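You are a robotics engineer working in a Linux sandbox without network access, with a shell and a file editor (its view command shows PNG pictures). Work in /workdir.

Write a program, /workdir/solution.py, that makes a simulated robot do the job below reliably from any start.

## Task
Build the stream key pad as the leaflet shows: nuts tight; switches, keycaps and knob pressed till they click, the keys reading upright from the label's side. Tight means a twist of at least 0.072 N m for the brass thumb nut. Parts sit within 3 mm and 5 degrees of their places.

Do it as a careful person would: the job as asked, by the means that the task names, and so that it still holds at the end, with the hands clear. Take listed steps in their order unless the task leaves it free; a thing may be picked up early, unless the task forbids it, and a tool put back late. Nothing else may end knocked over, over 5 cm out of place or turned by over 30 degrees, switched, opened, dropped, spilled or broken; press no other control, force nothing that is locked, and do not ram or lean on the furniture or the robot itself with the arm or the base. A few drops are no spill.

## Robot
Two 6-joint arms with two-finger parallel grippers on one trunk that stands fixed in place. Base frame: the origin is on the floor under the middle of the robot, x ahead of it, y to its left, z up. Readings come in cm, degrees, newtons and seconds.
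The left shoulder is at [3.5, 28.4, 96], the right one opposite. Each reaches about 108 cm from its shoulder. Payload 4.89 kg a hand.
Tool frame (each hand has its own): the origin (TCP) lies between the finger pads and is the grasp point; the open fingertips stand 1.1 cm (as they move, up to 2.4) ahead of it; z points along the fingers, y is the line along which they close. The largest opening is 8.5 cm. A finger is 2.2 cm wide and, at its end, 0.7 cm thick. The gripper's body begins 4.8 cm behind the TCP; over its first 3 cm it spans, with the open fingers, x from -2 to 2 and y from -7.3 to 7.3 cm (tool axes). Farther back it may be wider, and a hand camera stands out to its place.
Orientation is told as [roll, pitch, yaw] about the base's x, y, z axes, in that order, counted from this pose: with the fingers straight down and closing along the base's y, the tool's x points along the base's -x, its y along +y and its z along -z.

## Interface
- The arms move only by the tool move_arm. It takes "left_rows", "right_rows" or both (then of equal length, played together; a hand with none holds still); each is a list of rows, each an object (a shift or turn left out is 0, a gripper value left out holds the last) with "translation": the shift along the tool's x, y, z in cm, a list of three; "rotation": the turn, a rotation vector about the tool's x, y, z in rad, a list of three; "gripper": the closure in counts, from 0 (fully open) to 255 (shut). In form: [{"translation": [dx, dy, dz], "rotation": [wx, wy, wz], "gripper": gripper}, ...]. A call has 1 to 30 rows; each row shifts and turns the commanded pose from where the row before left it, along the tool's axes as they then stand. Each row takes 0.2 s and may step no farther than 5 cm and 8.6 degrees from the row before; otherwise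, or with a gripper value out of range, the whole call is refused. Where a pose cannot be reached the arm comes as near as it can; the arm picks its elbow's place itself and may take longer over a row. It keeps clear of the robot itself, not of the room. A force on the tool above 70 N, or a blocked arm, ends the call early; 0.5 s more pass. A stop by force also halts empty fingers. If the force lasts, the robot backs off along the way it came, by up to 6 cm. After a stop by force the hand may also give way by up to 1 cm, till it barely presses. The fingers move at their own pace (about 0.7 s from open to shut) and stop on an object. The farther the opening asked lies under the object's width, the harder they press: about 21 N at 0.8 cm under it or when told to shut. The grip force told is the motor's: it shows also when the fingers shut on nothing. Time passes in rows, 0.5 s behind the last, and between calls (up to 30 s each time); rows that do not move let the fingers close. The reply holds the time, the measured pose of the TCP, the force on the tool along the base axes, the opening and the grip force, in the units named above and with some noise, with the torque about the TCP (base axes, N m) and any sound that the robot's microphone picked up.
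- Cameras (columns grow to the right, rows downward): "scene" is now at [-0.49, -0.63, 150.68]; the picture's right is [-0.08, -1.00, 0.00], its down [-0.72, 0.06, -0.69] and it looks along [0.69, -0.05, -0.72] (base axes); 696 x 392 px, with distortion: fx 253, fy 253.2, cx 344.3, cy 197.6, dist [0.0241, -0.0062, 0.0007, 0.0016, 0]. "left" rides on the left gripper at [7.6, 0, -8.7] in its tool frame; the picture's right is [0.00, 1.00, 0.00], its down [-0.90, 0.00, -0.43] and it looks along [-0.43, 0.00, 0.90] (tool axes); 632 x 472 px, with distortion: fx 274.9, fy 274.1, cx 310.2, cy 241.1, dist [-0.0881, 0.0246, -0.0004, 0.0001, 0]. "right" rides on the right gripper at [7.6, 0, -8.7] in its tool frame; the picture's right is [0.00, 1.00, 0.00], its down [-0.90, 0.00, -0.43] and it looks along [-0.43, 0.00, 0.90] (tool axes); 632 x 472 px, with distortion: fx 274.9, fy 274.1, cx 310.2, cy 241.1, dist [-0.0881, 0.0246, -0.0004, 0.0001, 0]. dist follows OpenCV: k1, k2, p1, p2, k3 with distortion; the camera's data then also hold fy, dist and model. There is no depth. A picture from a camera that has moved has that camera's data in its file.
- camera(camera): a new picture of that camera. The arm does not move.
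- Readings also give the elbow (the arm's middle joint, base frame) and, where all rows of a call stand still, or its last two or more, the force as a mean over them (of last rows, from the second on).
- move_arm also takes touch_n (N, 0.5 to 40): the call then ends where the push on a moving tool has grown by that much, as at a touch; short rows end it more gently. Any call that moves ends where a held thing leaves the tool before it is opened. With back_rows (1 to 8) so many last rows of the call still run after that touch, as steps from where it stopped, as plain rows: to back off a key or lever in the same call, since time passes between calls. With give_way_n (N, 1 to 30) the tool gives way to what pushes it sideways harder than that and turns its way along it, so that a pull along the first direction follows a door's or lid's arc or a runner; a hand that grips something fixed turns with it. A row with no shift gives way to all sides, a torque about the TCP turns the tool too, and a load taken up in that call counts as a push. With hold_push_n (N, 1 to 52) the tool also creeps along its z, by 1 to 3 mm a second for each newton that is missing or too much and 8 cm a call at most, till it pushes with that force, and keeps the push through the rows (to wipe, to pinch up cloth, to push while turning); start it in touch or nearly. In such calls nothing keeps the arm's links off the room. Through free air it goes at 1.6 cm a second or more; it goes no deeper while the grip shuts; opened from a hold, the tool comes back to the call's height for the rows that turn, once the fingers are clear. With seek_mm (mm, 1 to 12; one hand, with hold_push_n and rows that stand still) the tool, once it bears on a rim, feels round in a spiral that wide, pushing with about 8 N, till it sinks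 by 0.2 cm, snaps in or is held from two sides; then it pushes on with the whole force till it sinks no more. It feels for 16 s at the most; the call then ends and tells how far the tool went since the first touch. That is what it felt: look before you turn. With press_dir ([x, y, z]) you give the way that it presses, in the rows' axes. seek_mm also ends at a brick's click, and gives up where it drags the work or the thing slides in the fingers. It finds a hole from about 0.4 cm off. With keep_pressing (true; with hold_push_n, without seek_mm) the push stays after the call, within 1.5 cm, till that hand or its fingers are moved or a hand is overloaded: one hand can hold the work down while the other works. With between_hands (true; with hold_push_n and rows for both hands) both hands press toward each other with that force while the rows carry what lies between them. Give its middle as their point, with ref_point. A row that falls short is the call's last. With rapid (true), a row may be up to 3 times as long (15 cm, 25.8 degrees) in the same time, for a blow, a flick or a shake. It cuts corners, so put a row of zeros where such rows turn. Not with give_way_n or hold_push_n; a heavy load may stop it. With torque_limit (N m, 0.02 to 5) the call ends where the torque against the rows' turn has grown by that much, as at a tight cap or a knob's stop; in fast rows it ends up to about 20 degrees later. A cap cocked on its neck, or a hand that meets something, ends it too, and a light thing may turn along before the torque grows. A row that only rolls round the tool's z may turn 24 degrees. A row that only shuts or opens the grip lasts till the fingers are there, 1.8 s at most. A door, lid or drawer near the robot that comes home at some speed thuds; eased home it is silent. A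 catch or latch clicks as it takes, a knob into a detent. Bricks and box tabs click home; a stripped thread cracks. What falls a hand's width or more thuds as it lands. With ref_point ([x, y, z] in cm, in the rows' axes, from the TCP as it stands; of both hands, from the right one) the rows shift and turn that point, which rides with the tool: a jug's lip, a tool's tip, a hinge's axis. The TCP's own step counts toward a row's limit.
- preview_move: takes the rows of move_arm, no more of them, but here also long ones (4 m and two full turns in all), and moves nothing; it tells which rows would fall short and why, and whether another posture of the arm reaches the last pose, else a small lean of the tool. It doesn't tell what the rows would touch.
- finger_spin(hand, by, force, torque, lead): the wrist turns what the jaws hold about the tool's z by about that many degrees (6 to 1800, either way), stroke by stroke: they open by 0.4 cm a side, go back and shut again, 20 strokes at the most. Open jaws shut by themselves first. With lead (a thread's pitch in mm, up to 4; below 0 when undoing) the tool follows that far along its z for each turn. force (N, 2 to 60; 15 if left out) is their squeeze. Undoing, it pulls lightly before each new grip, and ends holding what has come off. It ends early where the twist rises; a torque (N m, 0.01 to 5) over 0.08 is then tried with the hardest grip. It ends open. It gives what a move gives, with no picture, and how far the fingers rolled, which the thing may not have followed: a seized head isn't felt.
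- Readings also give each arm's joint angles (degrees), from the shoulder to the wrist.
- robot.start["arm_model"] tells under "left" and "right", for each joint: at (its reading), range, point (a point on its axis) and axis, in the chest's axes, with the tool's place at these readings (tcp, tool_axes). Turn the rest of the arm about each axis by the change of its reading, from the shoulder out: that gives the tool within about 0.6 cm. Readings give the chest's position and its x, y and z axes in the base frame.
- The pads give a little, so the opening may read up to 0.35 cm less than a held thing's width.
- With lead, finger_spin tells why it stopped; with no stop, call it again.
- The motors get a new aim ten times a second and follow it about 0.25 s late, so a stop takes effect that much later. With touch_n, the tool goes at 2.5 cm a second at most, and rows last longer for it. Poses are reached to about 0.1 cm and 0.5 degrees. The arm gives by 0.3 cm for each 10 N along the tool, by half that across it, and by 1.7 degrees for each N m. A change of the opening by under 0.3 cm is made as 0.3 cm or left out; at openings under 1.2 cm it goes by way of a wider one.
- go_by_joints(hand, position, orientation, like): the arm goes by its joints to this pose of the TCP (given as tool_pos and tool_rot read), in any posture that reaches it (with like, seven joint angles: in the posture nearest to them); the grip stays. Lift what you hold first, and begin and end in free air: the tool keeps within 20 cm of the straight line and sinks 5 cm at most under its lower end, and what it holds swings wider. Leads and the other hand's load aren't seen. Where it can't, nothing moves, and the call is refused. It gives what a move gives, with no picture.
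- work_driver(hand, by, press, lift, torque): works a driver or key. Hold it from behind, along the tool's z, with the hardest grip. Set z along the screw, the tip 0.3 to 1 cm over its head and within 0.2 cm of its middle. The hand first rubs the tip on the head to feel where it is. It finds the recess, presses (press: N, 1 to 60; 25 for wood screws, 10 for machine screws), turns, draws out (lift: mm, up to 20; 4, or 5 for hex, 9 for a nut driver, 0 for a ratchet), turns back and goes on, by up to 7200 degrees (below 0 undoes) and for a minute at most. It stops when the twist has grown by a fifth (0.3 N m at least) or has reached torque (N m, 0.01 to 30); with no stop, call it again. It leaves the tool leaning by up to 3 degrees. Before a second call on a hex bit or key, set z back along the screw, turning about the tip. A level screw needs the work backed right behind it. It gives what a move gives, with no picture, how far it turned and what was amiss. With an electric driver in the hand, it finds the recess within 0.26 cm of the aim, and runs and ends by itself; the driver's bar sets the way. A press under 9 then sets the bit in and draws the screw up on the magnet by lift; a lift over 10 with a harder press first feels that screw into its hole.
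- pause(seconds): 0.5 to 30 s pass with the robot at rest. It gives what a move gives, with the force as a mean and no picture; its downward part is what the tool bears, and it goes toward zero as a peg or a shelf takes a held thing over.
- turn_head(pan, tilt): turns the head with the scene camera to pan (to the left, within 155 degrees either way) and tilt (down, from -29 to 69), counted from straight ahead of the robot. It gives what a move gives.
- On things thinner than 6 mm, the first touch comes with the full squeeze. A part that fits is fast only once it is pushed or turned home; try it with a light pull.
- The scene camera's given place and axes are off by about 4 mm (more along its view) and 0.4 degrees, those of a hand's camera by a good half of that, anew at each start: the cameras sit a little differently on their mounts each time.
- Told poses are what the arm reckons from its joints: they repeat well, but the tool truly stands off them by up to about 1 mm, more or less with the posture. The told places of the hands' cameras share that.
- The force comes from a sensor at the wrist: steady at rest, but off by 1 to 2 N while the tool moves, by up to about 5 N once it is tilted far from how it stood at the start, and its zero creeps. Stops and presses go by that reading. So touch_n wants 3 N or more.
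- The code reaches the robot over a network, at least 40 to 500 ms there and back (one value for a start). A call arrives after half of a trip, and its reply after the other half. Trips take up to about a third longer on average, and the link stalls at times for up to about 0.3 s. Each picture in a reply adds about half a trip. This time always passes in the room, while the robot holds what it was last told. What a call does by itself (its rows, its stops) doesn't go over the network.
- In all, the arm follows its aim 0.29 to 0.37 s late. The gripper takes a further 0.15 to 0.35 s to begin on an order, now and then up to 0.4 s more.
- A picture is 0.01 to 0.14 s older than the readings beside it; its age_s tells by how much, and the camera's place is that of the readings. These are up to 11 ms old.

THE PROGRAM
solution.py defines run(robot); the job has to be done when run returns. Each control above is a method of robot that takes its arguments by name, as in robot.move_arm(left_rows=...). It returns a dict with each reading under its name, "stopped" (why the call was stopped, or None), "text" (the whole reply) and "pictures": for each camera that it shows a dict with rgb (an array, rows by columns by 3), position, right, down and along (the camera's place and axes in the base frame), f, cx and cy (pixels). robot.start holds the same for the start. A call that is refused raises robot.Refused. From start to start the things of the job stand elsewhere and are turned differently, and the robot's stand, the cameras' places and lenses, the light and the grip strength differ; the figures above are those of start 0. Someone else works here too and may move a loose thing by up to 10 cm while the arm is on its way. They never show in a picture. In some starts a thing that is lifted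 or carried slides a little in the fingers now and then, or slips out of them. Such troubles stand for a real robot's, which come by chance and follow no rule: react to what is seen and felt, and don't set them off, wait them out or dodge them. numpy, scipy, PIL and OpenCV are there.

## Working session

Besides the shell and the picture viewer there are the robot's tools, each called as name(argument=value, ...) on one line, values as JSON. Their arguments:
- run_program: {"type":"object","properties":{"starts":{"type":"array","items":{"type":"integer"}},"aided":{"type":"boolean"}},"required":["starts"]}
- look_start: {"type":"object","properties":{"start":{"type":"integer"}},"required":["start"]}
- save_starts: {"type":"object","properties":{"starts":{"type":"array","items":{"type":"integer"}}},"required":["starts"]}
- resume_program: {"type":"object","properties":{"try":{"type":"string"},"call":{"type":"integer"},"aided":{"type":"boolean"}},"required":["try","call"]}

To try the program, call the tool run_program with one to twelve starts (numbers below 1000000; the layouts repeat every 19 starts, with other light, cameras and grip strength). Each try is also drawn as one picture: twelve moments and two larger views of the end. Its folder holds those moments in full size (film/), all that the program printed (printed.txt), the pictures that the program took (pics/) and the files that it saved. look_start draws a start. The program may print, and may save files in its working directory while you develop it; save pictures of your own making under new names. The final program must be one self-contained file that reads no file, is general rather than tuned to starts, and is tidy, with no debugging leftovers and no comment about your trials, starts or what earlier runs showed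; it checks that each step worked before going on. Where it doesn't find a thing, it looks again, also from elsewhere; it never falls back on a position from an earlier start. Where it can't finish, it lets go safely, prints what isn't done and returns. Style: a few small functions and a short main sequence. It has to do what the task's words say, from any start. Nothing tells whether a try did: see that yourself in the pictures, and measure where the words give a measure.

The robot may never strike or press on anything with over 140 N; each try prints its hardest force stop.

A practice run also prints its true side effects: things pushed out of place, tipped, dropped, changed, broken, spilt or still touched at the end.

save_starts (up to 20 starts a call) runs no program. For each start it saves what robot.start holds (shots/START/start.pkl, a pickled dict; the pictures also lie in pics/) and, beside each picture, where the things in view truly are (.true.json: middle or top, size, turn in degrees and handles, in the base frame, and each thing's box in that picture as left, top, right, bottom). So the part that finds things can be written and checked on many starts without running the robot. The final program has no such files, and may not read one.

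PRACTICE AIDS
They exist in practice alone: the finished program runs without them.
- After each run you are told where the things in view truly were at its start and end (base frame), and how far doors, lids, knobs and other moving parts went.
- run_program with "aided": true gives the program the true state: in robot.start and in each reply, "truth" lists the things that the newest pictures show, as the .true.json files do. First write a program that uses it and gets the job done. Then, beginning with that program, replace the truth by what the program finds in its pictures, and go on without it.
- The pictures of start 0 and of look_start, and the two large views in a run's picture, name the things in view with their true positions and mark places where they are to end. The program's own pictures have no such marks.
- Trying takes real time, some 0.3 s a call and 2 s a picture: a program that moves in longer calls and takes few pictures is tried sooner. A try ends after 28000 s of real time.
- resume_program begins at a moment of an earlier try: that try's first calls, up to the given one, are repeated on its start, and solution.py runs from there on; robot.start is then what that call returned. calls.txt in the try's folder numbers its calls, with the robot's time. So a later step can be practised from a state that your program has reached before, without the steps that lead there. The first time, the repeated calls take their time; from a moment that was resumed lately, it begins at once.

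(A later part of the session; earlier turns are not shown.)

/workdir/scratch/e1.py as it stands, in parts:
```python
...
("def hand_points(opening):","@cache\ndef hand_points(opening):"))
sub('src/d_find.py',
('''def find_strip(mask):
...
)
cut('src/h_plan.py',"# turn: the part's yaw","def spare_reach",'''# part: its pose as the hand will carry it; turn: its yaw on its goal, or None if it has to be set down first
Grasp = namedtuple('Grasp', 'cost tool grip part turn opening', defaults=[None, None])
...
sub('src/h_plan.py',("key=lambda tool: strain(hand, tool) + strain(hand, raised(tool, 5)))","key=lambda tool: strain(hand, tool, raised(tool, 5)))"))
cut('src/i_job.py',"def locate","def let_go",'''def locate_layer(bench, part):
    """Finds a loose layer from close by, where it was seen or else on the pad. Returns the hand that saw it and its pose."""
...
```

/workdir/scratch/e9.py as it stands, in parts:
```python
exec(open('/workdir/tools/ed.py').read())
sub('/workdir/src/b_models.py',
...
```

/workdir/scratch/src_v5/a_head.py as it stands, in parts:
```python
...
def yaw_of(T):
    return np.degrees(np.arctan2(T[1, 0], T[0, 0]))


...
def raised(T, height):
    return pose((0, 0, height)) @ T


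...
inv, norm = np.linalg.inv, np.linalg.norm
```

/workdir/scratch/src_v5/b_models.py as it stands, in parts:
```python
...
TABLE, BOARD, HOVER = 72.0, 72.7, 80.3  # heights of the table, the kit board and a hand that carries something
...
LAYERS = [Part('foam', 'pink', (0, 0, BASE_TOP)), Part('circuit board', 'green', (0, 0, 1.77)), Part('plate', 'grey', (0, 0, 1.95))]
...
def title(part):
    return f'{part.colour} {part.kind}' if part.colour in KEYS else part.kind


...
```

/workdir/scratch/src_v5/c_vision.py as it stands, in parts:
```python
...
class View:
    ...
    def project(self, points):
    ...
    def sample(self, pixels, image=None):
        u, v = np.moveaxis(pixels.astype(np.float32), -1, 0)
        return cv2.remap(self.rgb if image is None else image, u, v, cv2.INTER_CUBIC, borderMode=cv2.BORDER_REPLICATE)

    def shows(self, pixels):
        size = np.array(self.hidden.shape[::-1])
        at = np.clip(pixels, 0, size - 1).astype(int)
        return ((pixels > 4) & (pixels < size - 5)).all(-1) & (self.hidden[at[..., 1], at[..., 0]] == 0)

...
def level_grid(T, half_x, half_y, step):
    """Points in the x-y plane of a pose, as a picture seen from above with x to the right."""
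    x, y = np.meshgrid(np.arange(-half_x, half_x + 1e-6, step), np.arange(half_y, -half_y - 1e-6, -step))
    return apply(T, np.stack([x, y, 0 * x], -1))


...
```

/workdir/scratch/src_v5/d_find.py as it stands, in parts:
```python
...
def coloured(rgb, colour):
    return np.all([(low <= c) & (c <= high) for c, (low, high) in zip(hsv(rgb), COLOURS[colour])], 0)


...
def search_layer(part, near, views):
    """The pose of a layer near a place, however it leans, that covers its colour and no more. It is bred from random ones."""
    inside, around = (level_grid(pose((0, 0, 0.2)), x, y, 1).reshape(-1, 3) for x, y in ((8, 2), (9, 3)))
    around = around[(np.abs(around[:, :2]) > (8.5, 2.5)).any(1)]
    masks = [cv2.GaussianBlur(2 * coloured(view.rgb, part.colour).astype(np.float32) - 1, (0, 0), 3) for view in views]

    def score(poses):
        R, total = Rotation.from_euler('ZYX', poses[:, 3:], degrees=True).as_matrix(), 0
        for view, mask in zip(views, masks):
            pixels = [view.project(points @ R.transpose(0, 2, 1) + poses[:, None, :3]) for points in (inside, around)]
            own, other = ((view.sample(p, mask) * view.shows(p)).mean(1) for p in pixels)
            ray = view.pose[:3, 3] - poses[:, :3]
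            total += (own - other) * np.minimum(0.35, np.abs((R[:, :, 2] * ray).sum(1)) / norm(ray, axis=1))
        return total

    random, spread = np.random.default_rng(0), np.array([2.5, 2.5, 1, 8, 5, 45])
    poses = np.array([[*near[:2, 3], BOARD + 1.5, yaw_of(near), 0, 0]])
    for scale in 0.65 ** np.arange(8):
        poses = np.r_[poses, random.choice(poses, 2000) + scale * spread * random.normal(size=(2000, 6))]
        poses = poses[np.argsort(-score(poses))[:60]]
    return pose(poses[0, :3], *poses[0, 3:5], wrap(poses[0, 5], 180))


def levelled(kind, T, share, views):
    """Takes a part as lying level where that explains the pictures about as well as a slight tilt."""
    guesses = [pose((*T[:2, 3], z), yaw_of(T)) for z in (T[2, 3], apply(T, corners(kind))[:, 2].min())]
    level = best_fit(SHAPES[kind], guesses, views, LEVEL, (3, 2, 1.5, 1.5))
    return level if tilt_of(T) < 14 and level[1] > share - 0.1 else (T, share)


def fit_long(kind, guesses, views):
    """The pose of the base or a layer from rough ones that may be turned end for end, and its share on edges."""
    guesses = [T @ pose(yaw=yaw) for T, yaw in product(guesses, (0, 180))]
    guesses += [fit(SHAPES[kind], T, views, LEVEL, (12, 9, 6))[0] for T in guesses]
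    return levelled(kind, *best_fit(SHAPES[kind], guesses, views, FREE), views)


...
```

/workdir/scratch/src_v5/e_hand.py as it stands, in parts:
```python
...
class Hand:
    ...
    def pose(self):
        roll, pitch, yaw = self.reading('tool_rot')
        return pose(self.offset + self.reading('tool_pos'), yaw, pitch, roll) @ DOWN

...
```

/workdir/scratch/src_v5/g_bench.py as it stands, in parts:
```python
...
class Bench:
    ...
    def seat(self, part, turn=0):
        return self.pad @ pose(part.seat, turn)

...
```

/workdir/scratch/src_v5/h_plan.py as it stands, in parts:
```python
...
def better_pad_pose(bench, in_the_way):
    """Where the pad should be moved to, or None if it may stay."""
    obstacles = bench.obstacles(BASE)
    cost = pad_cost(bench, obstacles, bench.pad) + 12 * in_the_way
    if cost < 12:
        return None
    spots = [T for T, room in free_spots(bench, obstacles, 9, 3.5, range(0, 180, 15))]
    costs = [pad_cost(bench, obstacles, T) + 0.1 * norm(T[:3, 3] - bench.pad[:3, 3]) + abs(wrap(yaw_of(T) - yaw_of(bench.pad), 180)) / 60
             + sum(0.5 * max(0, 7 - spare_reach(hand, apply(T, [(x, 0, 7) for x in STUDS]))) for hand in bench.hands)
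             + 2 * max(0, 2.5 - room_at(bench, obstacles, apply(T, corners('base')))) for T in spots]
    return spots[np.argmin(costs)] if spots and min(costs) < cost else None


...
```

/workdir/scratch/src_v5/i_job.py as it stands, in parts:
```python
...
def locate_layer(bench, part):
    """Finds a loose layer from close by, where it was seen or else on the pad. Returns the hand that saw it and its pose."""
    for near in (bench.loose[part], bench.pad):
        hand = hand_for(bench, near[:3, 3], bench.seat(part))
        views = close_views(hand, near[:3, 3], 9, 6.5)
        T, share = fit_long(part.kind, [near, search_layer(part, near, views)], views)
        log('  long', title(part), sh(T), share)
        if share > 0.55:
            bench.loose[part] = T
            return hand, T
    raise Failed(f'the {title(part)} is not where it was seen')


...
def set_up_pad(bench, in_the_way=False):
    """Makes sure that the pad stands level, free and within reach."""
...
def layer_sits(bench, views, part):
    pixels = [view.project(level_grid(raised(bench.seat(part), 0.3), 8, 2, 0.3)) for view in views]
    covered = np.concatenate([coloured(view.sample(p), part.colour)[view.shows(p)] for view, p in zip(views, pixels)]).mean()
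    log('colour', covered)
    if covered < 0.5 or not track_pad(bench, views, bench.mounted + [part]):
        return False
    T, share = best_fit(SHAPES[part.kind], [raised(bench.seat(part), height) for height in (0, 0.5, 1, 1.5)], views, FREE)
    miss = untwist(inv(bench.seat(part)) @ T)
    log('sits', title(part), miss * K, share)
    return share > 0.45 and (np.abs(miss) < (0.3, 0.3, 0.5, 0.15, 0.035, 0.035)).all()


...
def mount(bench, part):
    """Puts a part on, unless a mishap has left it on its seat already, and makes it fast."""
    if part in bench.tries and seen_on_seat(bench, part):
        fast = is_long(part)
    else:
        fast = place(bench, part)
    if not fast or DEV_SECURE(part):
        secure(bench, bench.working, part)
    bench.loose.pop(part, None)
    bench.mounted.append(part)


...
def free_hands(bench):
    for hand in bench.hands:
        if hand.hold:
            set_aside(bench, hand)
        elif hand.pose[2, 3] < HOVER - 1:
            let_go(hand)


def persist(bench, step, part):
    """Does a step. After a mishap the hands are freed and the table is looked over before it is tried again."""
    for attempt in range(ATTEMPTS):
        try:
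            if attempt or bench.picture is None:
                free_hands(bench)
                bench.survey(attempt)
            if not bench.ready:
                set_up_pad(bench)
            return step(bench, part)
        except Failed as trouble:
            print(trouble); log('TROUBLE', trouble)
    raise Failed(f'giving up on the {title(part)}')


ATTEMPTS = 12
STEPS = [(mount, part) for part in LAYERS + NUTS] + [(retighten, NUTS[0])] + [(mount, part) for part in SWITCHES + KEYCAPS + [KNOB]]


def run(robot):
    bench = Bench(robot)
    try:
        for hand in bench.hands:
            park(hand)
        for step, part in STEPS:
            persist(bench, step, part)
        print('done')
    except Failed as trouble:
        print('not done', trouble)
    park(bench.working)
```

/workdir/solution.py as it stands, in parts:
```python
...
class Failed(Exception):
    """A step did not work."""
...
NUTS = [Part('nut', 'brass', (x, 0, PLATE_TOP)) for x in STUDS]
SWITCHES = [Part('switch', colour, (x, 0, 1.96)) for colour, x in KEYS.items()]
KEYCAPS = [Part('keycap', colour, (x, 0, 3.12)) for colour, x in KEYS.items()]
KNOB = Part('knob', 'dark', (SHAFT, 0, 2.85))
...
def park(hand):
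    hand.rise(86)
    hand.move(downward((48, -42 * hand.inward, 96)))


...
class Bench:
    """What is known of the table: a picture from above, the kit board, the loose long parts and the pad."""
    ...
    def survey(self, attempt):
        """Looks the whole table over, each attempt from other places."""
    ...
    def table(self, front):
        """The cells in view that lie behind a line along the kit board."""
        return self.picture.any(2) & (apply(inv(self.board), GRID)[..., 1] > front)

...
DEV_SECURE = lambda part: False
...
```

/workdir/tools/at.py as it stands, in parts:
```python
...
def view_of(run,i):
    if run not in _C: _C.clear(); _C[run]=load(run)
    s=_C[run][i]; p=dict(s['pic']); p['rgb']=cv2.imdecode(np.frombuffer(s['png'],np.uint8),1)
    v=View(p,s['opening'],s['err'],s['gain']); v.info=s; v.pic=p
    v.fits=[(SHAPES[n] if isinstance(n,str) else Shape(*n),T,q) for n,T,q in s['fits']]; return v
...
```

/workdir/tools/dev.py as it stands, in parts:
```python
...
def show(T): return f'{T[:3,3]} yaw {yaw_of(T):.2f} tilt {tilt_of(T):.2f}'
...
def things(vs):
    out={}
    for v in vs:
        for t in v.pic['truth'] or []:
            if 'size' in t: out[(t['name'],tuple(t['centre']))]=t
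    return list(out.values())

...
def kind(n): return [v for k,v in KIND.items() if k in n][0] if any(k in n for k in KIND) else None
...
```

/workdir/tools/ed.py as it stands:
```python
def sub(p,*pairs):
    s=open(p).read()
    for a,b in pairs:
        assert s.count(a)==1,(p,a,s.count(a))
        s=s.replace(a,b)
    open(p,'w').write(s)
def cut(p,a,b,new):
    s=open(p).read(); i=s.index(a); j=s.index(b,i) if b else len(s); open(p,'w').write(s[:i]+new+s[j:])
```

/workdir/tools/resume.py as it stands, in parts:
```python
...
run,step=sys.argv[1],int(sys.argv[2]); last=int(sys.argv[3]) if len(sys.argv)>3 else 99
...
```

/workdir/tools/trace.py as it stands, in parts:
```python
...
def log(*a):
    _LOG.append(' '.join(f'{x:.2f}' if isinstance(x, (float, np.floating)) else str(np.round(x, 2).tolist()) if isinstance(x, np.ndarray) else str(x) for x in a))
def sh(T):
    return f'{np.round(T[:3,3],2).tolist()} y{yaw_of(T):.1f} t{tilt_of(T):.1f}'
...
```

```bash
cd /workdir && cat > scratch/e2.py <<'EOF'
exec(open('/workdir/tools/ed.py').read())
sub('src/d_find.py',
("""    poses = np.array([[*near[:2, 3], BOARD + 1.5, yaw_of(near), 0, 0]])
""","""    poses = np.array([[*near[:2, 3], BOARD + 1.5, yaw_of(near) + turn, 0, 0] for turn in [0] * 6 + list(range(0, 180, 15))])
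"""),
("""        poses = np.r_[poses, random.choice(poses, 2000) + scale * spread * random.normal(size=(2000, 6))]
""","""        poses = np.r_[poses, random.choice(poses, 3000) + scale * spread * random.normal(size=(3000, 6))]
        poses[:, 2] = np.maximum(poses[:, 2], BOARD - 0.3 + np.abs(np.sin(np.radians(poses[:, 4:]))) @ (8.4, 2.4))
"""),
('''def levelled(''','''def colour_shares(part, T, views):
    """For each view: how much of a layer at T shows the layer's colour."""
    pixels = [view.project(level_grid(T @ pose((0, 0, 0.3)), 8, 2, 0.3)) for view in views]
    return [np.count_nonzero(coloured(view.sample(p), part.colour) & view.shows(p)) / (view.shows(p).sum() + 5)
            for view, p in zip(views, pixels)]


def levelled('''))
sub('src/i_job.py',
("""        log('  long', title(part), sh(T), share)
        if share > 0.55:
""","""        log('  long', title(part), sh(T), share, np.array(colour_shares(part, T, views)))
        if share > 0.55 and max(colour_shares(part, T, views)) > 0.45:
"""),
("""    pixels = [view.project(level_grid(raised(bench.seat(part), 0.3), 8, 2, 0.3)) for view in views]
    covered = np.concatenate([coloured(view.sample(p), part.colour)[view.shows(p)] for view, p in zip(views, pixels)]).mean()
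    log('colour', covered)
    if covered < 0.5 or not""","""    log('colour', np.array(colour_shares(part, bench.seat(part), views)))
    if np.mean(colour_shares(part, bench.seat(part), views)) < 0.5 or not"""))
sub('src/h_plan.py',("+ 2 * max(0, 2.5 - room_at","+ (2 + 6 * in_the_way) * max(0, 2.5 - room_at"))
EOF
python3 scratch/e2.py; cat > scratch/t72.py <<'EOF'
exec(open('/workdir/tools/at.py').read())
for d in sorted(glob.glob('/workdir/runs/0'+sys.argv[1]+'_start*')):
    run=d.split('/')[-1]; last=None; seen=set()
    for l in open(d+'/log.txt'):
        m=re.match(r'  #\d+ shot (\d+)',l)
        if m: last=int(m[1])
        m=re.match(r'  long (.*) \[(.*)\] y(\S+) t(\S+) (\S+)',l)
        if m:
            part=[p for p in LAYERS if p.kind==m[1]][0]; at=np.array(eval(m[2])); key=(part,*np.round(at/1.5))
            if key in seen: continue
            seen.add(key)
            vs=[view_of(run,k) for k in (last-2,last-1,last)]
            aim=np.mean([v.tool[:3,3]+v.tool[:3,2]*(73.5-v.tool[2,3])/v.tool[2,2] for v in vs],0)
            near=pose(aim,float(m[3])+4)
            tr=[t for t in things(vs) if kind(t['name'])==part.kind]
            T,q=fit_long(part.kind,[search_layer(part,near,vs)],vs)
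            print(run[-3:],last,part.kind,'old',at,m[4],m[5],'new',show(T),f'{q:.2f}',np.round(colour_shares(part,T,vs),2),'err %.2f'%norm(T[:2,3]-tr[-1]['centre'][:2]) if tr else 'err -', 'WORSE' if q<float(m[5])-0.06 else 'BETTER' if q>float(m[5])+0.06 else '',flush=True)
EOF
(python3 scratch/t72.py 19 > scratch/o19.txt 2>&1 &  python3 scratch/t72.py 20 > scratch/o20.txt 2>&1; wait); cat scratch/o19.txt scratch/o20.txt | grep -E 'WORSE|BETTER|Error'; wc -l scratch/o19.txt scratch/o20.txt; cat scratch/o19.txt scratch/o20.txt | grep -E '\[0\.[0-5][0-9]? +0\.[0-5][0-9]? +0\.[0-5][0-9]? ?\]'
```

```text
111 111 plate old [77.04  0.26 74.27] 0.0 0.64 new [71.554  6.545 74.622] yaw -179.53 tilt 15.91 0.87 [0.89 0.84 0.89] err 0.08 BETTER
t98 155 plate old [75.53 -5.75 73.59] 0.0 0.41 new [77.978 -7.645 74.496] yaw -121.42 tilt 41.95 0.81 [0.24 0.08 0.85] err 0.23 BETTER
   70 scratch/o19.txt
  111 scratch/o20.txt
  181 total
```

```bash
cd /workdir && cat > scratch/e2.py <<'EOF'
exec(open('/workdir/tools/ed.py').read())
cut('src/i_job.py','def persist(',None,'''def persist(bench, step, part):
    """Does a step. After a mishap the hands are freed and the table is looked over before it is tried again."""
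    for attempt in range(ATTEMPTS):
        try:
            if attempt or bench.picture is None:
                free_hands(bench)
                bench.survey(attempt)
            if not bench.ready:
                set_up_pad(bench)
            return step(bench, part)
        except (Failed, ValueError) as trouble:  # a ValueError comes of pictures that show nothing to fit
            print(trouble)
            log('TROUBLE', repr(trouble))
    raise Failed(f'giving up on the {title(part)}')


def withdraw(bench):
    """Lets go of whatever the hands hold and takes them clear of the table."""
    for _ in range(3):
        try:
            free_hands(bench)
            for hand in bench.hands:
                park(hand)
            return
        except Failed as trouble:
            print(trouble)


ATTEMPTS = 12
STEPS = [(mount, part) for part in LAYERS + NUTS] + [(retighten, NUTS[0])]
STEPS += [(mount, part) for part in SWITCHES + KEYCAPS + [KNOB]]


def run(robot):
    bench, steps = Bench(robot), list(STEPS)
    withdraw(bench)
    try:
        while steps:
            persist(bench, *steps[0])
            del steps[0]
    except Failed as trouble:
        print(trouble)
    withdraw(bench)
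    print('Not done:', ', '.join(f'{step.__name__} the {title(part)}' for step, part in steps) or 'nothing')
''')
sub('src/i_job.py',("""    print('Not done:', ', '.join(f'{step.__name__} the {title(part)}' for step, part in steps) or 'nothing')
""","""    left = ', '.join(f'{step.__name__} the {title(part)}' for step, part in steps)
    print(f'Not done: {left}.' if left else 'The key pad is built.')
"""))
EOF
python3 scratch/e2.py
cat > tools/final.py <<'EOF'
# builds the tidy solution.py from src/
import glob,re,ast,sys
s=''.join(open(f).read() for f in sorted(glob.glob('/workdir/src/[a-y]_*.py')))
s='\n'.join(l for l in s.split('\n') if not re.match(r'\s*log\(',l)).replace(' or DEV_SECURE(part)','')
ast.parse(s)
assert not re.search(r'\blog\(\'|DEV_|\bsh\(|\* K\b',s)
open(sys.argv[1] if len(sys.argv)>1 else '/workdir/solution.py','w').write(s)
print(len(s.split('\n')),'lines')
EOF
python3 tools/final.py scratch/final.py && python3 -m pyflakes scratch/final.py 2>&1 | head; grep -n "STEPS\|park" tools/resume.py tools/resume0.py; tools/mk.sh
```

```text
1590 lines
python3.13: No module named pyflakes
tools/resume.py:18:        for step, part in STEPS[{step}:{last}+1]:
tools/resume.py:23:    park(bench.working)
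tools/resume0.py:16:    bench.mounted = list(dict.fromkeys(p for f, p in STEPS[:{step}]))
tools/resume0.py:21:        for step, part in STEPS[{step}:{last}+1]:
tools/resume0.py:26:    park(bench.working)
```

run_program(starts=[114,115,116,117,118,119,120,121,122,123,124,125])

```text
start 114: the program ran to its end; ended at 1173 s after 506 calls; force stops 0; side effects: none; picture: runs/021_start114/film.png
truly, at the start (base frame, cm): stream pad base middle [79.5, -3.5, 74.2], turned -17.0 degrees; pink foam sheet middle [84.2, 20.1, 73.7], turned -90.0 degrees; green circuit board middle [76.2, 20.0, 74.4], turned -90.0 degrees; silver switch plate middle [68.2, 20.0, 73.7], turned -90.0 degrees; brass thumb nut middle [83.4, -11.8, 73.3], turned -76.0 degrees; brass thumb nut middle [99.4, -25.8, 72.6], turned -15.0 degrees; red pad switch middle [73.2, -16.2, 73.5], turned 133.0 degrees; red pad keycap middle [64.9, 4.1, 73.2], turned 56.0 degrees; blue pad switch middle [68.1, -35.2, 72.8], turned 147.0 degrees; blue pad keycap middle [67.5, -25.0, 73.2], turned 54.0 degrees; yellow pad switch middle [62.6, -9.5, 73.5], turned 128.0 degrees; yellow pad keycap middle [69.1, -11.5, 73.2], turned 38.0 degrees; black volume knob middle [81.2, -23.7, 73.5], turned -9.0 degrees; key pad kit board middle [74.8, -0.5, 72.7], turned -90.0 degrees
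truly, at the end (base frame, cm): stream pad base middle [71.7, -2.0, 74.2], turned 0.0 degrees; pink foam sheet middle [71.7, -2.1, 74.3], turned 0.0 degrees; green circuit board middle [71.8, -2.0, 75.4], turned 0.0 degrees; silver switch plate middle [71.8, -2.0, 74.9], turned 0.0 degrees; brass thumb nut middle [64.3, -2.0, 75.7], turned -100.0 degrees; brass thumb nut middle [79.1, -1.9, 75.7], turned -42.0 degrees; red pad switch middle [67.2, -2.1, 75.4], turned 90.0 degrees; red pad keycap middle [67.2, -2.1, 76.3], turned -1.0 degrees; blue pad switch middle [69.7, -2.1, 75.4], turned -180.0 degrees; blue pad keycap middle [69.7, -2.1, 76.3], turned 0.0 degrees; yellow pad switch middle [72.2, -2.0, 75.4], turned 90.0 degrees; yellow pad keycap middle [72.2, -2.0, 76.3], turned 1.0 degrees; black volume knob middle [75.9, -2.0, 76.4], turned -17.0 degrees
the yellow keycap is not where it was seen
The key pad is built.

start 115: the program ran to its end; ended at 1202 s after 621 calls; force stops 0; side effects: none; picture: runs/021_start115/film.png
truly, at the start (base frame, cm): stream pad base middle [75.4, 6.9, 74.2], turned -3.0 degrees; pink foam sheet middle [89.5, 24.5, 73.7], turned -90.0 degrees; green circuit board middle [81.5, 24.5, 74.4], turned -90.0 degrees; silver switch plate middle [73.5, 24.5, 73.7], turned -90.0 degrees; brass thumb nut middle [103.8, -24.0, 72.6], turned 23.0 degrees; brass thumb nut middle [90.7, -24.1, 73.3], turned -134.0 degrees; red pad switch middle [79.1, -25.7, 73.5], turned 101.0 degrees; red pad keycap middle [74.0, -14.0, 73.2], turned 130.0 degrees; blue pad switch middle [66.3, -23.1, 73.5], turned -12.0 degrees; blue pad keycap middle [67.2, -0.4, 73.2], turned -88.0 degrees; yellow pad switch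 middle [67.6, -12.7, 73.5], turned 165.0 degrees; yellow pad keycap middle [65.9, 13.6, 73.2], turned -150.0 degrees; black volume knob middle [99.2, -2.8, 72.8], turned -168.0 degrees; key pad kit board middle [80.0, 4.0, 72.7], turned -90.0 degrees
truly, at the end (base frame, cm): stream pad base middle [75.5, 5.4, 74.2], turned -45.0 degrees; pink foam sheet middle [75.5, 5.3, 74.3], turned -45.0 degrees; green circuit board middle [75.6, 5.4, 75.4], turned -45.0 degrees; silver switch plate middle [75.5, 5.4, 74.9], turned -46.0 degrees; brass thumb nut middle [70.3, 10.7, 75.7], turned -127.0 degrees; red pad switch middle [79.1, -25.7, 73.5], turned 101.0 degrees; red pad keycap middle [74.0, -14.0, 73.2], turned 130.0 degrees; blue pad switch middle [66.3, -23.1, 73.5], turned -12.0 degrees; blue pad keycap middle [67.2, -0.4, 73.2], turned -88.0 degrees; yellow pad switch middle [67.6, -12.7, 73.5], turned 165.0 degrees; yellow pad keycap middle [65.9, 13.6, 73.2], turned -150.0 degrees; black volume knob middle [99.2, -2.8, 72.8], turned -168.0 degrees
the nut has slipped out of the fingers
there is no way to grasp the nut
there is no way to grasp the nut
there is no way to grasp the nut
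there is no way to grasp the nut
there is no way to grasp the nut
there is no way to grasp the nut
there is no way to grasp the nut
there is no way to grasp the nut
there is no way to grasp the nut
there is no way to grasp the nut
there is no way to grasp the nut
giving up on the nut
Not done: mount the nut, retighten the nut, mount the red switch, mount the blue switch, mount the yellow switch, mount the red keycap, mount the blue keycap, mount the yellow keycap, mount the knob.

start 116: the program ran to its end; ended at 1478 s after 575 calls; force stops 0; side effects: none; picture: runs/021_start116/film.png
truly, at the start (base frame, cm): stream pad base middle [78.1, 4.5, 74.2], turned -101.0 degrees; pink foam sheet middle [84.5, 29.5, 73.7], turned -90.0 degrees; green circuit board middle [76.5, 29.5, 74.4], turned -90.0 degrees; silver switch plate middle [68.5, 29.5, 73.7], turned -90.0 degrees; brass thumb nut middle [85.4, -6.7, 73.3], turned -111.0 degrees; red pad switch middle [58.7, 0.3, 72.7], turned -90.0 degrees; red pad keycap middle [70.1, -8.8, 73.2], turned 115.0 degrees; blue pad switch middle [62.7, -6.7, 73.5], turned 137.0 degrees; blue pad keycap middle [66.1, 8.2, 73.2], turned -177.0 degrees; yellow pad switch middle [66.7, -14.5, 73.5], turned -125.0 degrees; yellow pad keycap middle [68.6, 11.9, 73.2], turned 100.0 degrees; black volume knob middle [94.1, -4.7, 72.8], turned 48.0 degrees; key pad kit board middle [75.0, 9.0, 72.7], turned -90.0 degrees
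truly, at the end (base frame, cm): stream pad base middle [70.6, 2.8, 74.2], turned 60.0 degrees; pink foam sheet middle [70.6, 2.8, 74.3], turned 60.0 degrees; green circuit board middle [70.7, 2.8, 75.4], turned 60.0 degrees; silver switch plate middle [70.6, 2.7, 74.9], turned 60.0 degrees; brass thumb nut middle [74.3, 9.2, 75.7], turned 17.0 degrees; brass thumb nut middle [66.9, -3.6, 75.7], turned -135.0 degrees; red pad switch middle [68.3, -1.2, 75.4], turned -30.0 degrees; red pad keycap middle [68.3, -1.2, 76.3], turned 59.0 degrees; blue pad keycap middle [69.6, 0.9, 76.3], turned 61.0 degrees; yellow pad keycap middle [70.8, 3.1, 76.3], turned 61.0 degrees; black volume knob middle [72.7, 6.4, 76.4], turned 114.0 degrees
the fingers missed the knob
The key pad is built.

start 117: the program ran to its end; ended at 1339 s after 618 calls; force stops 0; side effects: none; picture: runs/021_start117/film.png
truly, at the start (base frame, cm): stream pad base middle [81.7, -10.1, 74.2], turned 178.0 degrees; pink foam sheet middle [89.5, 14.5, 73.7], turned -90.0 degrees; green circuit board middle [81.5, 14.5, 74.4], turned -90.0 degrees; silver switch plate middle [73.5, 14.5, 73.7], turned -90.0 degrees; brass thumb nut middle [96.3, -36.0, 72.6], turned 162.0 degrees; red pad switch middle [79.3, -17.0, 73.5], turned 146.0 degrees; red pad keycap middle [78.2, -28.2, 73.2], turned 100.0 degrees; blue pad switch middle [75.7, -37.5, 72.8], turned 128.0 degrees; blue pad keycap middle [66.6, 7.0, 73.2], turned 40.0 degrees; yellow pad switch middle [68.9, -4.8, 73.5], turned -49.0 degrees; yellow pad keycap middle [73.8, -30.4, 73.2], turned 111.0 degrees; black volume knob middle [86.5, -31.1, 73.5], turned -109.0 degrees
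truly, at the end (base frame, cm): stream pad base middle [75.5, -5.9, 74.2], turned -120.0 degrees; pink foam sheet middle [75.4, -5.9, 74.3], turned 60.0 degrees; green circuit board middle [75.5, -5.9, 75.4], turned -120.0 degrees; silver switch plate middle [75.5, -5.9, 74.9], turned -120.0 degrees; brass thumb nut middle [79.1, 0.5, 75.7], turned 119.0 degrees; brass thumb nut middle [71.8, -12.4, 75.7], turned 71.0 degrees; red pad switch middle [77.8, -1.9, 75.4], turned -120.0 degrees; red pad keycap middle [77.8, -1.9, 76.3], turned -120.0 degrees; blue pad switch middle [76.6, -4.1, 75.4], turned -120.0 degrees; blue pad keycap middle [76.6, -4.1, 76.3], turned -120.0 degrees; yellow pad switch middle [75.3, -6.3, 75.4], turned -30.0 degrees; yellow pad keycap middle [75.3, -6.3, 76.3], turned -120.0 degrees; black volume knob middle [73.5, -9.4, 76.4], turned -43.0 degrees
the red keycap has shifted in the fingers
the yellow keycap has slipped out of the fingers
The key pad is built.

start 118: the program ran to its end; ended at 1220 s after 551 calls; force stops 0; side effects: none; picture: runs/021_start118/film.png
truly, at the start (base frame, cm): stream pad base middle [79.3, -14.6, 74.2], turned 0.0 degrees; pink foam sheet middle [89.5, 9.5, 73.7], turned -90.0 degrees; green circuit board middle [81.4, 18.3, 74.0], turned 76.0 degrees; silver switch plate middle [73.5, 9.5, 73.7], turned -90.0 degrees; brass thumb nut middle [100.6, -33.6, 72.6], turned -175.0 degrees; brass thumb nut middle [88.9, -42.5, 72.6], turned 69.0 degrees; red pad switch middle [72.6, -21.6, 73.5], turned -44.0 degrees; red pad keycap middle [63.5, -12.7, 72.5], turned -124.0 degrees; blue pad switch middle [67.6, -20.7, 73.5], turned 38.0 degrees; blue pad keycap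 middle [63.8, -18.1, 72.8], turned 123.0 degrees; yellow pad switch middle [78.8, -35.8, 73.5], turned 165.0 degrees; yellow pad keycap middle [84.4, -40.2, 73.2], turned -157.0 degrees; black volume knob middle [96.0, -17.0, 73.2], turned 11.0 degrees; key pad kit board middle [80.0, -11.0, 72.7], turned -90.0 degrees
truly, at the end (base frame, cm): stream pad base middle [75.5, -6.6, 74.2], turned 45.0 degrees; pink foam sheet middle [75.5, -6.6, 74.3], turned 45.0 degrees; green circuit board middle [75.6, -6.6, 75.4], turned 45.0 degrees; silver switch plate middle [75.6, -6.6, 74.9], turned 45.0 degrees; brass thumb nut middle [80.8, -1.4, 75.7], turned 159.0 degrees; brass thumb nut middle [70.2, -11.8, 75.7], turned 132.0 degrees; red pad switch middle [72.3, -9.9, 75.4], turned -46.0 degrees; red pad keycap middle [72.3, -9.9, 76.3], turned 45.0 degrees; blue pad keycap middle [74.1, -8.1, 76.3], turned 44.0 degrees; yellow pad keycap middle [75.9, -6.4, 76.3], turned 45.0 degrees; black volume knob middle [78.5, -3.7, 76.4], turned 60.0 degrees
the circuit board has slipped out of the fingers
The key pad is built.

start 119: the program ran to its end; ended at 1194 s after 508 calls; force stops 0; side effects: none; picture: runs/021_start119/film.png
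truly, at the start (base frame, cm): stream pad base middle [80.4, 3.0, 74.2], turned -17.0 degrees; pink foam sheet middle [84.1, 19.9, 73.7], turned -91.0 degrees; green circuit board middle [76.1, 20.0, 74.4], turned -91.0 degrees; silver switch plate middle [68.1, 20.2, 73.7], turned -91.0 degrees; brass thumb nut middle [98.7, -28.4, 72.6], turned -7.0 degrees; brass thumb nut middle [82.5, -26.9, 73.3], turned -123.0 degrees; red pad switch middle [61.4, -1.7, 73.5], turned -36.0 degrees; red pad keycap middle [67.2, -10.9, 73.2], turned -79.0 degrees; blue pad switch middle [67.4, -5.3, 73.5], turned 48.0 degrees; blue pad keycap middle [60.8, -8.2, 73.2], turned -97.0 degrees; yellow pad switch middle [78.0, -32.4, 72.8], turned -118.0 degrees; yellow pad keycap middle [61.2, -15.0, 73.2], turned -179.0 degrees; black volume knob middle [95.0, -7.8, 72.8], turned 176.0 degrees; key pad kit board middle [74.3, -0.4, 72.7], turned -91.0 degrees
truly, at the end (base frame, cm): stream pad base middle [72.9, 2.6, 74.2], turned -16.0 degrees; pink foam sheet middle [73.0, 2.6, 74.3], turned -16.0 degrees; green circuit board middle [73.0, 2.6, 75.4], turned -16.0 degrees; silver switch plate middle [72.9, 2.6, 74.9], turned -16.0 degrees; brass thumb nut middle [80.0, 0.6, 75.7], turned -23.0 degrees; brass thumb nut middle [65.7, 4.6, 75.7], turned -143.0 degrees; red pad switch middle [68.5, 3.8, 75.4], turned -106.0 degrees; red pad keycap middle [68.5, 3.8, 76.3], turned -15.0 degrees; blue pad switch middle [70.9, 3.1, 75.4], turned -16.0 degrees; blue pad keycap middle [70.9, 3.1, 76.3], turned -16.0 degrees; yellow pad switch middle [73.3, 2.5, 75.4], turned -106.0 degrees; yellow pad keycap middle [73.3, 2.5, 76.3], turned -16.0 degrees; black volume knob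 middle [76.9, 1.5, 76.4], turned 151.0 degrees
The key pad is built.

start 120: the program ran to its end; ended at 1297 s after 565 calls; force stops 0; side effects: none; picture: runs/021_start120/film.png
truly, at the start (base frame, cm): stream pad base middle [73.5, 1.9, 74.2], turned 33.0 degrees; pink foam sheet middle [83.6, 20.3, 73.7], turned -89.0 degrees; green circuit board middle [75.6, 20.2, 74.4], turned -89.0 degrees; silver switch plate middle [67.6, 20.1, 73.7], turned -89.0 degrees; brass thumb nut middle [86.8, -29.8, 73.3], turned 135.0 degrees; brass thumb nut middle [82.9, -12.5, 73.3], turned -80.0 degrees; red pad switch middle [66.1, -10.8, 73.5], turned -63.0 degrees; red pad keycap middle [61.0, -22.3, 73.2], turned -114.0 degrees; blue pad switch middle [75.3, -32.1, 72.8], turned -24.0 degrees; blue pad keycap middle [62.2, -18.2, 73.2], turned -16.0 degrees; yellow pad switch middle [65.7, -23.5, 73.5], turned 39.0 degrees; yellow pad keycap middle [60.1, 10.0, 73.2], turned 148.0 degrees; black volume knob middle [88.6, -11.9, 73.5], turned -74.0 degrees; key pad kit board middle [74.5, -0.3, 72.7], turned -89.0 degrees
truly, at the end (base frame, cm): stream pad base middle [73.5, 1.9, 74.2], turned 33.0 degrees; pink foam sheet middle [73.5, 1.9, 74.3], turned 33.0 degrees; green circuit board middle [73.6, 1.9, 75.4], turned 33.0 degrees; silver switch plate middle [73.6, 2.0, 74.9], turned 33.0 degrees; brass thumb nut middle [67.3, -2.1, 75.7], turned 137.0 degrees; brass thumb nut middle [79.7, 6.0, 75.7], turned -105.0 degrees; red pad switch middle [69.7, -0.5, 75.4], turned -57.0 degrees; red pad keycap middle [69.7, -0.5, 76.3], turned 33.0 degrees; blue pad switch middle [71.8, 0.8, 75.4], turned 32.0 degrees; blue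 pad keycap middle [71.8, 0.8, 76.3], turned 32.0 degrees; yellow pad switch middle [73.9, 2.2, 75.4], turned 32.0 degrees; yellow pad keycap middle [73.9, 2.2, 76.3], turned 32.0 degrees; black volume knob middle [77.0, 4.2, 76.4], turned -51.0 degrees
the circuit board has slipped out of the fingers
the red keycap has slipped out of the fingers
The key pad is built.

start 121: the program ran to its end; ended at 1218 s after 498 calls; force stops 0; side effects: none; picture: runs/021_start121/film.png
truly, at the start (base frame, cm): stream pad base middle [84.2, 6.4, 74.1], turned 19.0 degrees; pink foam sheet middle [84.5, 29.5, 73.7], turned -90.0 degrees; green circuit board middle [76.5, 29.5, 74.4], turned -90.0 degrees; silver switch plate middle [68.5, 29.5, 73.7], turned -90.0 degrees; brass thumb nut middle [92.8, 19.6, 72.6], turned 166.0 degrees; red pad switch middle [75.1, -20.8, 73.5], turned -17.0 degrees; red pad keycap middle [66.9, -15.9, 73.2], turned -84.0 degrees; blue pad switch middle [63.4, 1.7, 73.5], turned 149.0 degrees; blue pad keycap middle [62.9, 20.5, 73.2], turned -2.0 degrees; yellow pad switch middle [67.4, 11.3, 73.5], turned 77.0 degrees; yellow pad keycap middle [60.4, 10.7, 73.2], turned -118.0 degrees; black volume knob middle [96.2, -18.0, 72.8], turned 139.0 degrees; key pad kit board middle [75.0, 9.0, 72.7], turned -90.0 degrees
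truly, at the end (base frame, cm): stream pad base middle [72.2, -3.1, 74.2], turned 15.0 degrees; pink foam sheet middle [72.2, -3.0, 74.3], turned -165.0 degrees; green circuit board middle [72.3, -3.2, 75.4], turned 15.0 degrees; silver switch plate middle [72.3, -3.2, 74.9], turned 15.0 degrees; brass thumb nut middle [79.3, -1.2, 75.7], turned 127.0 degrees; brass thumb nut middle [65.0, -5.0, 75.7], turned 119.0 degrees; red pad switch middle [67.8, -4.4, 75.4], turned 15.0 degrees; red pad keycap middle [67.8, -4.4, 76.3], turned 15.0 degrees; blue pad switch middle [70.2, -3.7, 75.4], turned -165.0 degrees; blue pad keycap middle [70.2, -3.7, 76.3], turned 15.0 degrees; yellow pad switch middle [72.6, -3.1, 75.4], turned 105.0 degrees; yellow pad keycap middle [72.6, -3.1, 76.3], turned 16.0 degrees; black volume knob middle [76.2, -2.1, 76.4], turned -134.0 degrees
The key pad is built.

start 122: the program ran to its end; ended at 2757 s after 1374 calls; force stops 0; side effects: none; picture: runs/021_start122/film.png
truly, at the start (base frame, cm): stream pad base middle [72.4, 7.7, 74.2], turned -155.0 degrees; pink foam sheet middle [86.2, 23.4, 73.7], turned -91.0 degrees; green circuit board middle [78.2, 23.5, 74.4], turned -91.0 degrees; silver switch plate middle [70.2, 23.6, 73.7], turned -91.0 degrees; brass thumb nut middle [81.9, -23.5, 73.3], turned -178.0 degrees; brass thumb nut middle [86.3, -12.1, 73.3], turned 116.0 degrees; red pad switch middle [72.9, -17.2, 73.5], turned 112.0 degrees; red pad keycap middle [78.8, -11.5, 73.2], turned 57.0 degrees; blue pad switch middle [68.7, -31.2, 72.8], turned 65.0 degrees; blue pad keycap middle [76.7, -27.5, 72.9], turned 88.0 degrees; yellow pad switch middle [61.7, -7.2, 73.5], turned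 59.0 degrees; yellow pad keycap middle [66.9, -7.1, 73.2], turned 141.0 degrees; black volume knob middle [91.0, -19.0, 73.5], turned 158.0 degrees; key pad kit board middle [76.4, 3.0, 72.7], turned -91.0 degrees
truly, at the end (base frame, cm): stream pad base middle [73.5, 4.5, 74.2], turned 149.0 degrees; pink foam sheet middle [73.5, 4.5, 74.3], turned -31.0 degrees; green circuit board middle [73.4, 4.5, 75.4], turned 148.0 degrees; silver switch plate middle [73.6, 4.5, 74.9], turned 149.0 degrees; brass thumb nut middle [67.2, 8.3, 75.7], turned -169.0 degrees; brass thumb nut middle [79.8, 0.6, 75.7], turned 84.0 degrees; red pad switch middle [77.5, 1.8, 75.6], turned -45.0 degrees; red pad keycap middle [73.4, -5.8, 73.2], turned -165.0 degrees; blue pad switch middle [75.4, 3.4, 75.4], turned 58.0 degrees; yellow pad switch middle [73.3, 4.7, 75.4], turned -32.0 degrees; yellow pad keycap middle [67.0, -7.1, 73.2], turned 141.0 degrees; black volume knob middle [91.2, -19.0, 73.5], turned 158.0 degrees
the nut is not where it was seen
the red switch has slipped out of the fingers
the red switch does not go home
the red switch does not go home
the red switch does not go home
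the red switch does not go home
the red switch does not go home
the red keycap does not go in
the red keycap does not go in
the red keycap does not go in
the red keycap does not go in
the red keycap does not go in
the red keycap does not go in
the red keycap does not go in
the red keycap does not go in
the red keycap does not go in
the red keycap does not go in
the red keycap does not go in
the red keycap does not go in
giving up on the red keycap
Not done: mount the red keycap, mount the blue keycap, mount the yellow keycap, mount the knob.

start 123: the program ran to its end; ended at 1204 s after 488 calls; force stops 0; side effects: none; picture: runs/021_start123/film.png
truly, at the start (base frame, cm): stream pad base middle [75.4, -2.1, 74.2], turned 90.0 degrees; pink foam sheet middle [82.7, 20.9, 73.7], turned -89.0 degrees; green circuit board middle [74.7, 20.8, 74.4], turned -89.0 degrees; silver switch plate middle [66.7, 20.7, 73.7], turned -89.0 degrees; brass thumb nut middle [94.0, -17.9, 72.6], turned -34.0 degrees; brass thumb nut middle [90.8, -27.3, 72.6], turned -131.0 degrees; red pad switch middle [64.3, 5.9, 73.5], turned -100.0 degrees; red pad keycap middle [73.1, -20.0, 73.2], turned 176.0 degrees; blue pad switch middle [63.2, -7.6, 73.5], turned 27.0 degrees; blue pad keycap middle [59.3, -15.0, 73.2], turned -117.0 degrees; yellow pad switch middle [68.0, -23.1, 73.5], turned 54.0 degrees; yellow pad keycap middle [67.8, -5.1, 73.2], turned -3.0 degrees; black volume knob middle [87.6, -2.6, 73.5], turned 35.0 degrees; key pad kit board middle [73.5, 0.2, 72.7], turned -89.0 degrees
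truly, at the end (base frame, cm): stream pad base middle [75.5, -2.4, 74.2], turned 91.0 degrees; pink foam sheet middle [75.5, -2.5, 74.3], turned -89.0 degrees; green circuit board middle [75.6, -2.5, 75.4], turned 91.0 degrees; silver switch plate middle [75.5, -2.5, 74.9], turned 91.0 degrees; brass thumb nut middle [75.3, 5.0, 75.7], turned 174.0 degrees; brass thumb nut middle [75.6, -9.8, 75.7], turned -143.0 degrees; red pad switch middle [75.6, -7.1, 75.4], turned -179.0 degrees; red pad keycap middle [75.6, -7.1, 76.3], turned 91.0 degrees; blue pad switch middle [75.6, -4.6, 75.4], turned 91.0 degrees; blue pad keycap middle [75.6, -4.6, 76.3], turned 92.0 degrees; yellow pad switch middle [75.5, -2.1, 75.4], turned 91.0 degrees; yellow pad keycap middle [75.5, -2.1, 76.3], turned 91.0 degrees; black volume knob middle [75.5, 1.6, 76.4], turned 110.0 degrees
the fingers missed the yellow switch
The key pad is built.

start 124: the program ran to its end; ended at 1745 s after 825 calls; force stops 0; side effects: none; picture: runs/021_start124/film.png
truly, at the start (base frame, cm): stream pad base middle [92.0, 10.0, 74.1], turned 178.0 degrees; pink foam sheet middle [89.5, 29.5, 73.7], turned -90.0 degrees; green circuit board middle [81.5, 29.5, 74.4], turned -90.0 degrees; silver switch plate middle [73.5, 29.5, 73.7], turned -90.0 degrees; brass thumb nut middle [95.7, 17.8, 72.9], turned 25.0 degrees; brass thumb nut middle [85.4, -16.1, 73.3], turned 48.0 degrees; red pad switch middle [69.0, -5.6, 73.5], turned -149.0 degrees; red pad keycap middle [72.6, 6.0, 73.2], turned 122.0 degrees; blue pad switch middle [65.2, 2.4, 73.5], turned 124.0 degrees; blue pad keycap middle [74.0, 1.0, 73.2], turned -133.0 degrees; yellow pad switch middle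 [68.0, -17.3, 73.5], turned 116.0 degrees; yellow pad keycap middle [63.7, 21.0, 72.5], turned 21.0 degrees; black volume knob middle [104.1, -18.6, 72.8], turned -92.0 degrees; key pad kit board middle [80.0, 9.0, 72.7], turned -90.0 degrees
truly, at the end (base frame, cm): stream pad base middle [75.8, -7.6, 74.2], turned -136.0 degrees; pink foam sheet middle [75.9, -7.6, 74.3], turned -136.0 degrees; green circuit board middle [75.9, -7.6, 75.4], turned -136.0 degrees; silver switch plate middle [75.9, -7.6, 74.9], turned -136.0 degrees; brass thumb nut middle [70.5, -12.8, 75.8], turned 59.0 degrees; brass thumb nut middle [81.1, -2.4, 75.7], turned 21.0 degrees; red pad keycap middle [79.2, -4.4, 76.3], turned -135.0 degrees; blue pad keycap middle [77.4, -6.1, 76.3], turned -135.0 degrees; yellow pad keycap middle [75.6, -7.9, 76.3], turned -136.0 degrees; black volume knob middle [73.0, -10.5, 76.4], turned -66.0 degrees
the circuit board has slipped out of the fingers
something is in the way of the circuit board
something is in the way of the circuit board
the fingers missed the circuit board
the fingers missed the circuit board
the red switch is not where it was seen
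The key pad is built.

start 125: the program ran to its end; ended at 1266 s after 508 calls; force stops 0; side effects: none; picture: runs/021_start125/film.png
truly, at the start (base frame, cm): stream pad base middle [88.2, -14.1, 74.2], turned 136.0 degrees; pink foam sheet middle [93.3, 10.9, 73.7], turned -91.0 degrees; green circuit board middle [87.5, 9.8, 74.4], turned 94.0 degrees; silver switch plate middle [77.3, 11.2, 73.7], turned -91.0 degrees; brass thumb nut middle [101.4, -9.7, 72.6], turned -112.0 degrees; brass thumb nut middle [93.9, -25.6, 73.3], turned 92.0 degrees; red pad switch middle [83.2, -40.9, 72.7], turned 85.0 degrees; red pad keycap middle [86.2, -27.9, 73.2], turned 16.0 degrees; blue pad switch middle [76.6, -23.8, 73.5], turned -10.0 degrees; blue pad keycap middle [74.1, -32.8, 73.2], turned 22.0 degrees; yellow pad switch middle [82.0, -27.1, 73.5], turned -19.0 degrees; yellow pad keycap middle [82.4, -31.0, 73.2], turned 19.0 degrees; black volume knob middle [95.6, -33.8, 73.5], turned -54.0 degrees
truly, at the end (base frame, cm): stream pad base middle [77.5, -9.4, 74.2], turned -120.0 degrees; pink foam sheet middle [77.5, -9.4, 74.3], turned 60.0 degrees; green circuit board middle [77.6, -9.4, 75.4], turned -120.0 degrees; silver switch plate middle [77.6, -9.4, 74.9], turned -120.0 degrees; brass thumb nut middle [73.8, -15.8, 75.7], turned -106.0 degrees; brass thumb nut middle [81.3, -3.0, 75.7], turned 80.0 degrees; red pad keycap middle [79.9, -5.4, 76.3], turned -119.0 degrees; blue pad switch middle [78.7, -7.6, 75.4], turned 59.0 degrees; blue pad keycap middle [78.7, -7.6, 76.3], turned -120.0 degrees; yellow pad switch middle [77.4, -9.7, 75.4], turned -30.0 degrees; yellow pad keycap middle [77.4, -9.7,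 76.3], turned -120.0 degrees; black volume knob middle [75.5, -12.9, 76.4], turned -3.0 degrees
The key pad is built.
```

```bash
cd /workdir; grep -nE 'STEP|small|grasp|TROUBLE|held|sits|track' runs/021_start115/log.txt | cut -c1-200 | sed -n '14,50p'; grep -n -B8 'has slipped' runs/021_start115/log.txt | cut -c1-250
```

```text
165:sits circuit board [-0.02, 0.03, 0.04, -1.35, 0.23, -0.03] 0.74
166:STEP 2 plate call 140 clock 237.60
174:grasp plate left [73.53, 24.54, 73.5] y-89.6 t0.0 cost 0.57 open 6.20 turn 0 [-0.0, 0.0, 2.1, 0.0, -0.0, 0.0]
185:track [-0.02, -0.01, -0.04, -0.0, 0.0, -0.07] 0.73 z 72.66
188:held [0.0, -0.01, -0.03, -0.13, 0.17, 0.12] 0.93 4.81
200:track [0.02, 0.07, -0.07, 0.0, 0.0, -0.17] 0.71 z 72.63
201:sits plate [-0.07, -0.0, 0.02, 0.38, 0.08, 0.01] 0.75
202:STEP 3 nut call 167 clock 281.80
212:  small nut [90.69, -24.34, 72.72] y-1.5 t0.0 0.92
213:grasp nut right [90.69, -24.34, 72.72] y-1.5 t0.0 cost 0.00 open 3.25 turn 80 [0.0, 0.0, 2.65, 0.0, -0.0, 0.0]
224:track [0.14, -0.16, 0.05, 0.0, 0.0, -0.21] 0.88 z 72.75
227:held [0.1, 0.0, -0.0, -0.0, -1.15, 0.0] 0.84 1.89
240:track [-0.09, -0.02, 0.14, 0.0, -0.0, 0.08] 0.87 z 72.84
241:sits nut [0.01, -0.08, -0.09, -0.0, -0.0, 0.0] 0.92 0.91 1
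242:STEP 4 nut call 199 clock 502.80
249:  small nut [103.81, -24.23, 72.02] y2.3 t0.0 0.88
250:grasp nut right [103.81, -24.23, 72.02] y2.3 t0.0 cost 13.40 open 3.25 turn None [-1.02, 0.0, 2.62, -0.0, -30.0, 0.0]
256:  #211 526.5 r  [102.74,-24.12,80.05] [0.0,-29.6,2.0] F[0.3,-0.8,-0.2] Tz0.08 w1.04 0.0 stopped in row 4 (right hand): the held thing left the tool; the commanded pose is now the measured one
257:TROUBLE Failed('the nut has slipped out of the fingers')
283:track [-0.1, 0.12, -0.05, -0.0, -0.0, 0.19] 0.78 z 72.65
284:sits nut [0.18, -0.06, 0.36, 0.0, 0.0, 0.0] 0.12 0.00 1
289:track [-0.02, 0.01, -0.0, 0.0, 0.0, -0.0] 0.69 z 72.70
290:sits nut [0.07, 0.11, 0.06, -0.0, -0.0, 0.0] 0.10 0.00 1
299:  small nut [103.87, -23.14, 73.06] y21.6 t89.4 0.82
300:  small knob [104.06, -22.6, 73.1] y0.0 t0.0 0.00
301:  small red switch [104.06, -22.6, 73.1] y0.0 t0.0 0.00
302:  small blue switch [104.06, -22.6, 73.1] y0.0 t0.0 0.00
303:  small yellow switch [103.94, -22.61, 72.41] y-178.6 t26.9 0.60
304:  small red keycap [104.06, -22.6, 73.1] y0.0 t0.0 0.00
305:  small blue keycap [104.06, -22.6, 73.1] y0.0 t0.0 0.00
306:  small yellow keycap [103.81, -22.02, 73.11] y16.3 t96.5 0.76
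307:TROUBLE Failed('there is no way to grasp the nut')
333:track [-0.01, -0.02, -0.02, 0.0, -0.0, -0.01] 0.83 z 72.68
334:sits nut [0.19, -0.09, 0.37, 0.0, 0.0, 0.0] 0.13 0.00 1
339:track [0.01, 0.01, -0.02, 0.0, 0.0, 0.03] 0.69 z 72.68
340:sits nut [0.06, 0.03, 0.06, 0.0, -0.0, 0.0] 0.13 0.00 1
349:  small nut [103.9, -23.15, 73.02] y37.9 t88.8 0.83
249-  small nut [103.81, -24.23, 72.02] y2.3 t0.0 0.88
250-grasp nut right [103.81, -24.23, 72.02] y2.3 t0.0 cost 13.40 open 3.25 turn None [-1.02, 0.0, 2.62, -0.0, -30.0, 0.0]
251-  #206 518.6 r  [99.56,-24.23,80.2] [0.1,-30.2,2.4] F[0.5,-0.7,0.5] Tz0.08 w3.26 0.0 
252-  #207 520.3 r  [101.76,-24.1,76.25] [0.0,-30.1,2.5] F[0.2,-1.0,0.3] Tz0.1 w3.26 0.1 
253-  #208 522.5 r {'touch_n': 4} [102.71,-24.11,74.57] [0.0,-29.6,2.0] F[0.7,-1.4,1.3] Tz0.12 w3.26 0.0 
254-  #209 524.1 r  [102.74,-24.11,74.66] [0.0,-29.7,2.0] F[0.6,-1.0,2.2] Tz0.11 w1.89 27.0 
255-  #210 525.2 r  [102.74,-24.11,74.66] [0.0,-29.7,2.0] F[1.2,-1.0,2.7] Tz0.1 w1.89 28.0 
256-  #211 526.5 r  [102.74,-24.12,80.05] [0.0,-29.6,2.0] F[0.3,-0.8,-0.2] Tz0.08 w1.04 0.0 stopped in row 4 (right hand): the held thing left the tool; the commanded pose is now the measured one
257:TROUBLE Failed('the nut has slipped out of the fingers')
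```

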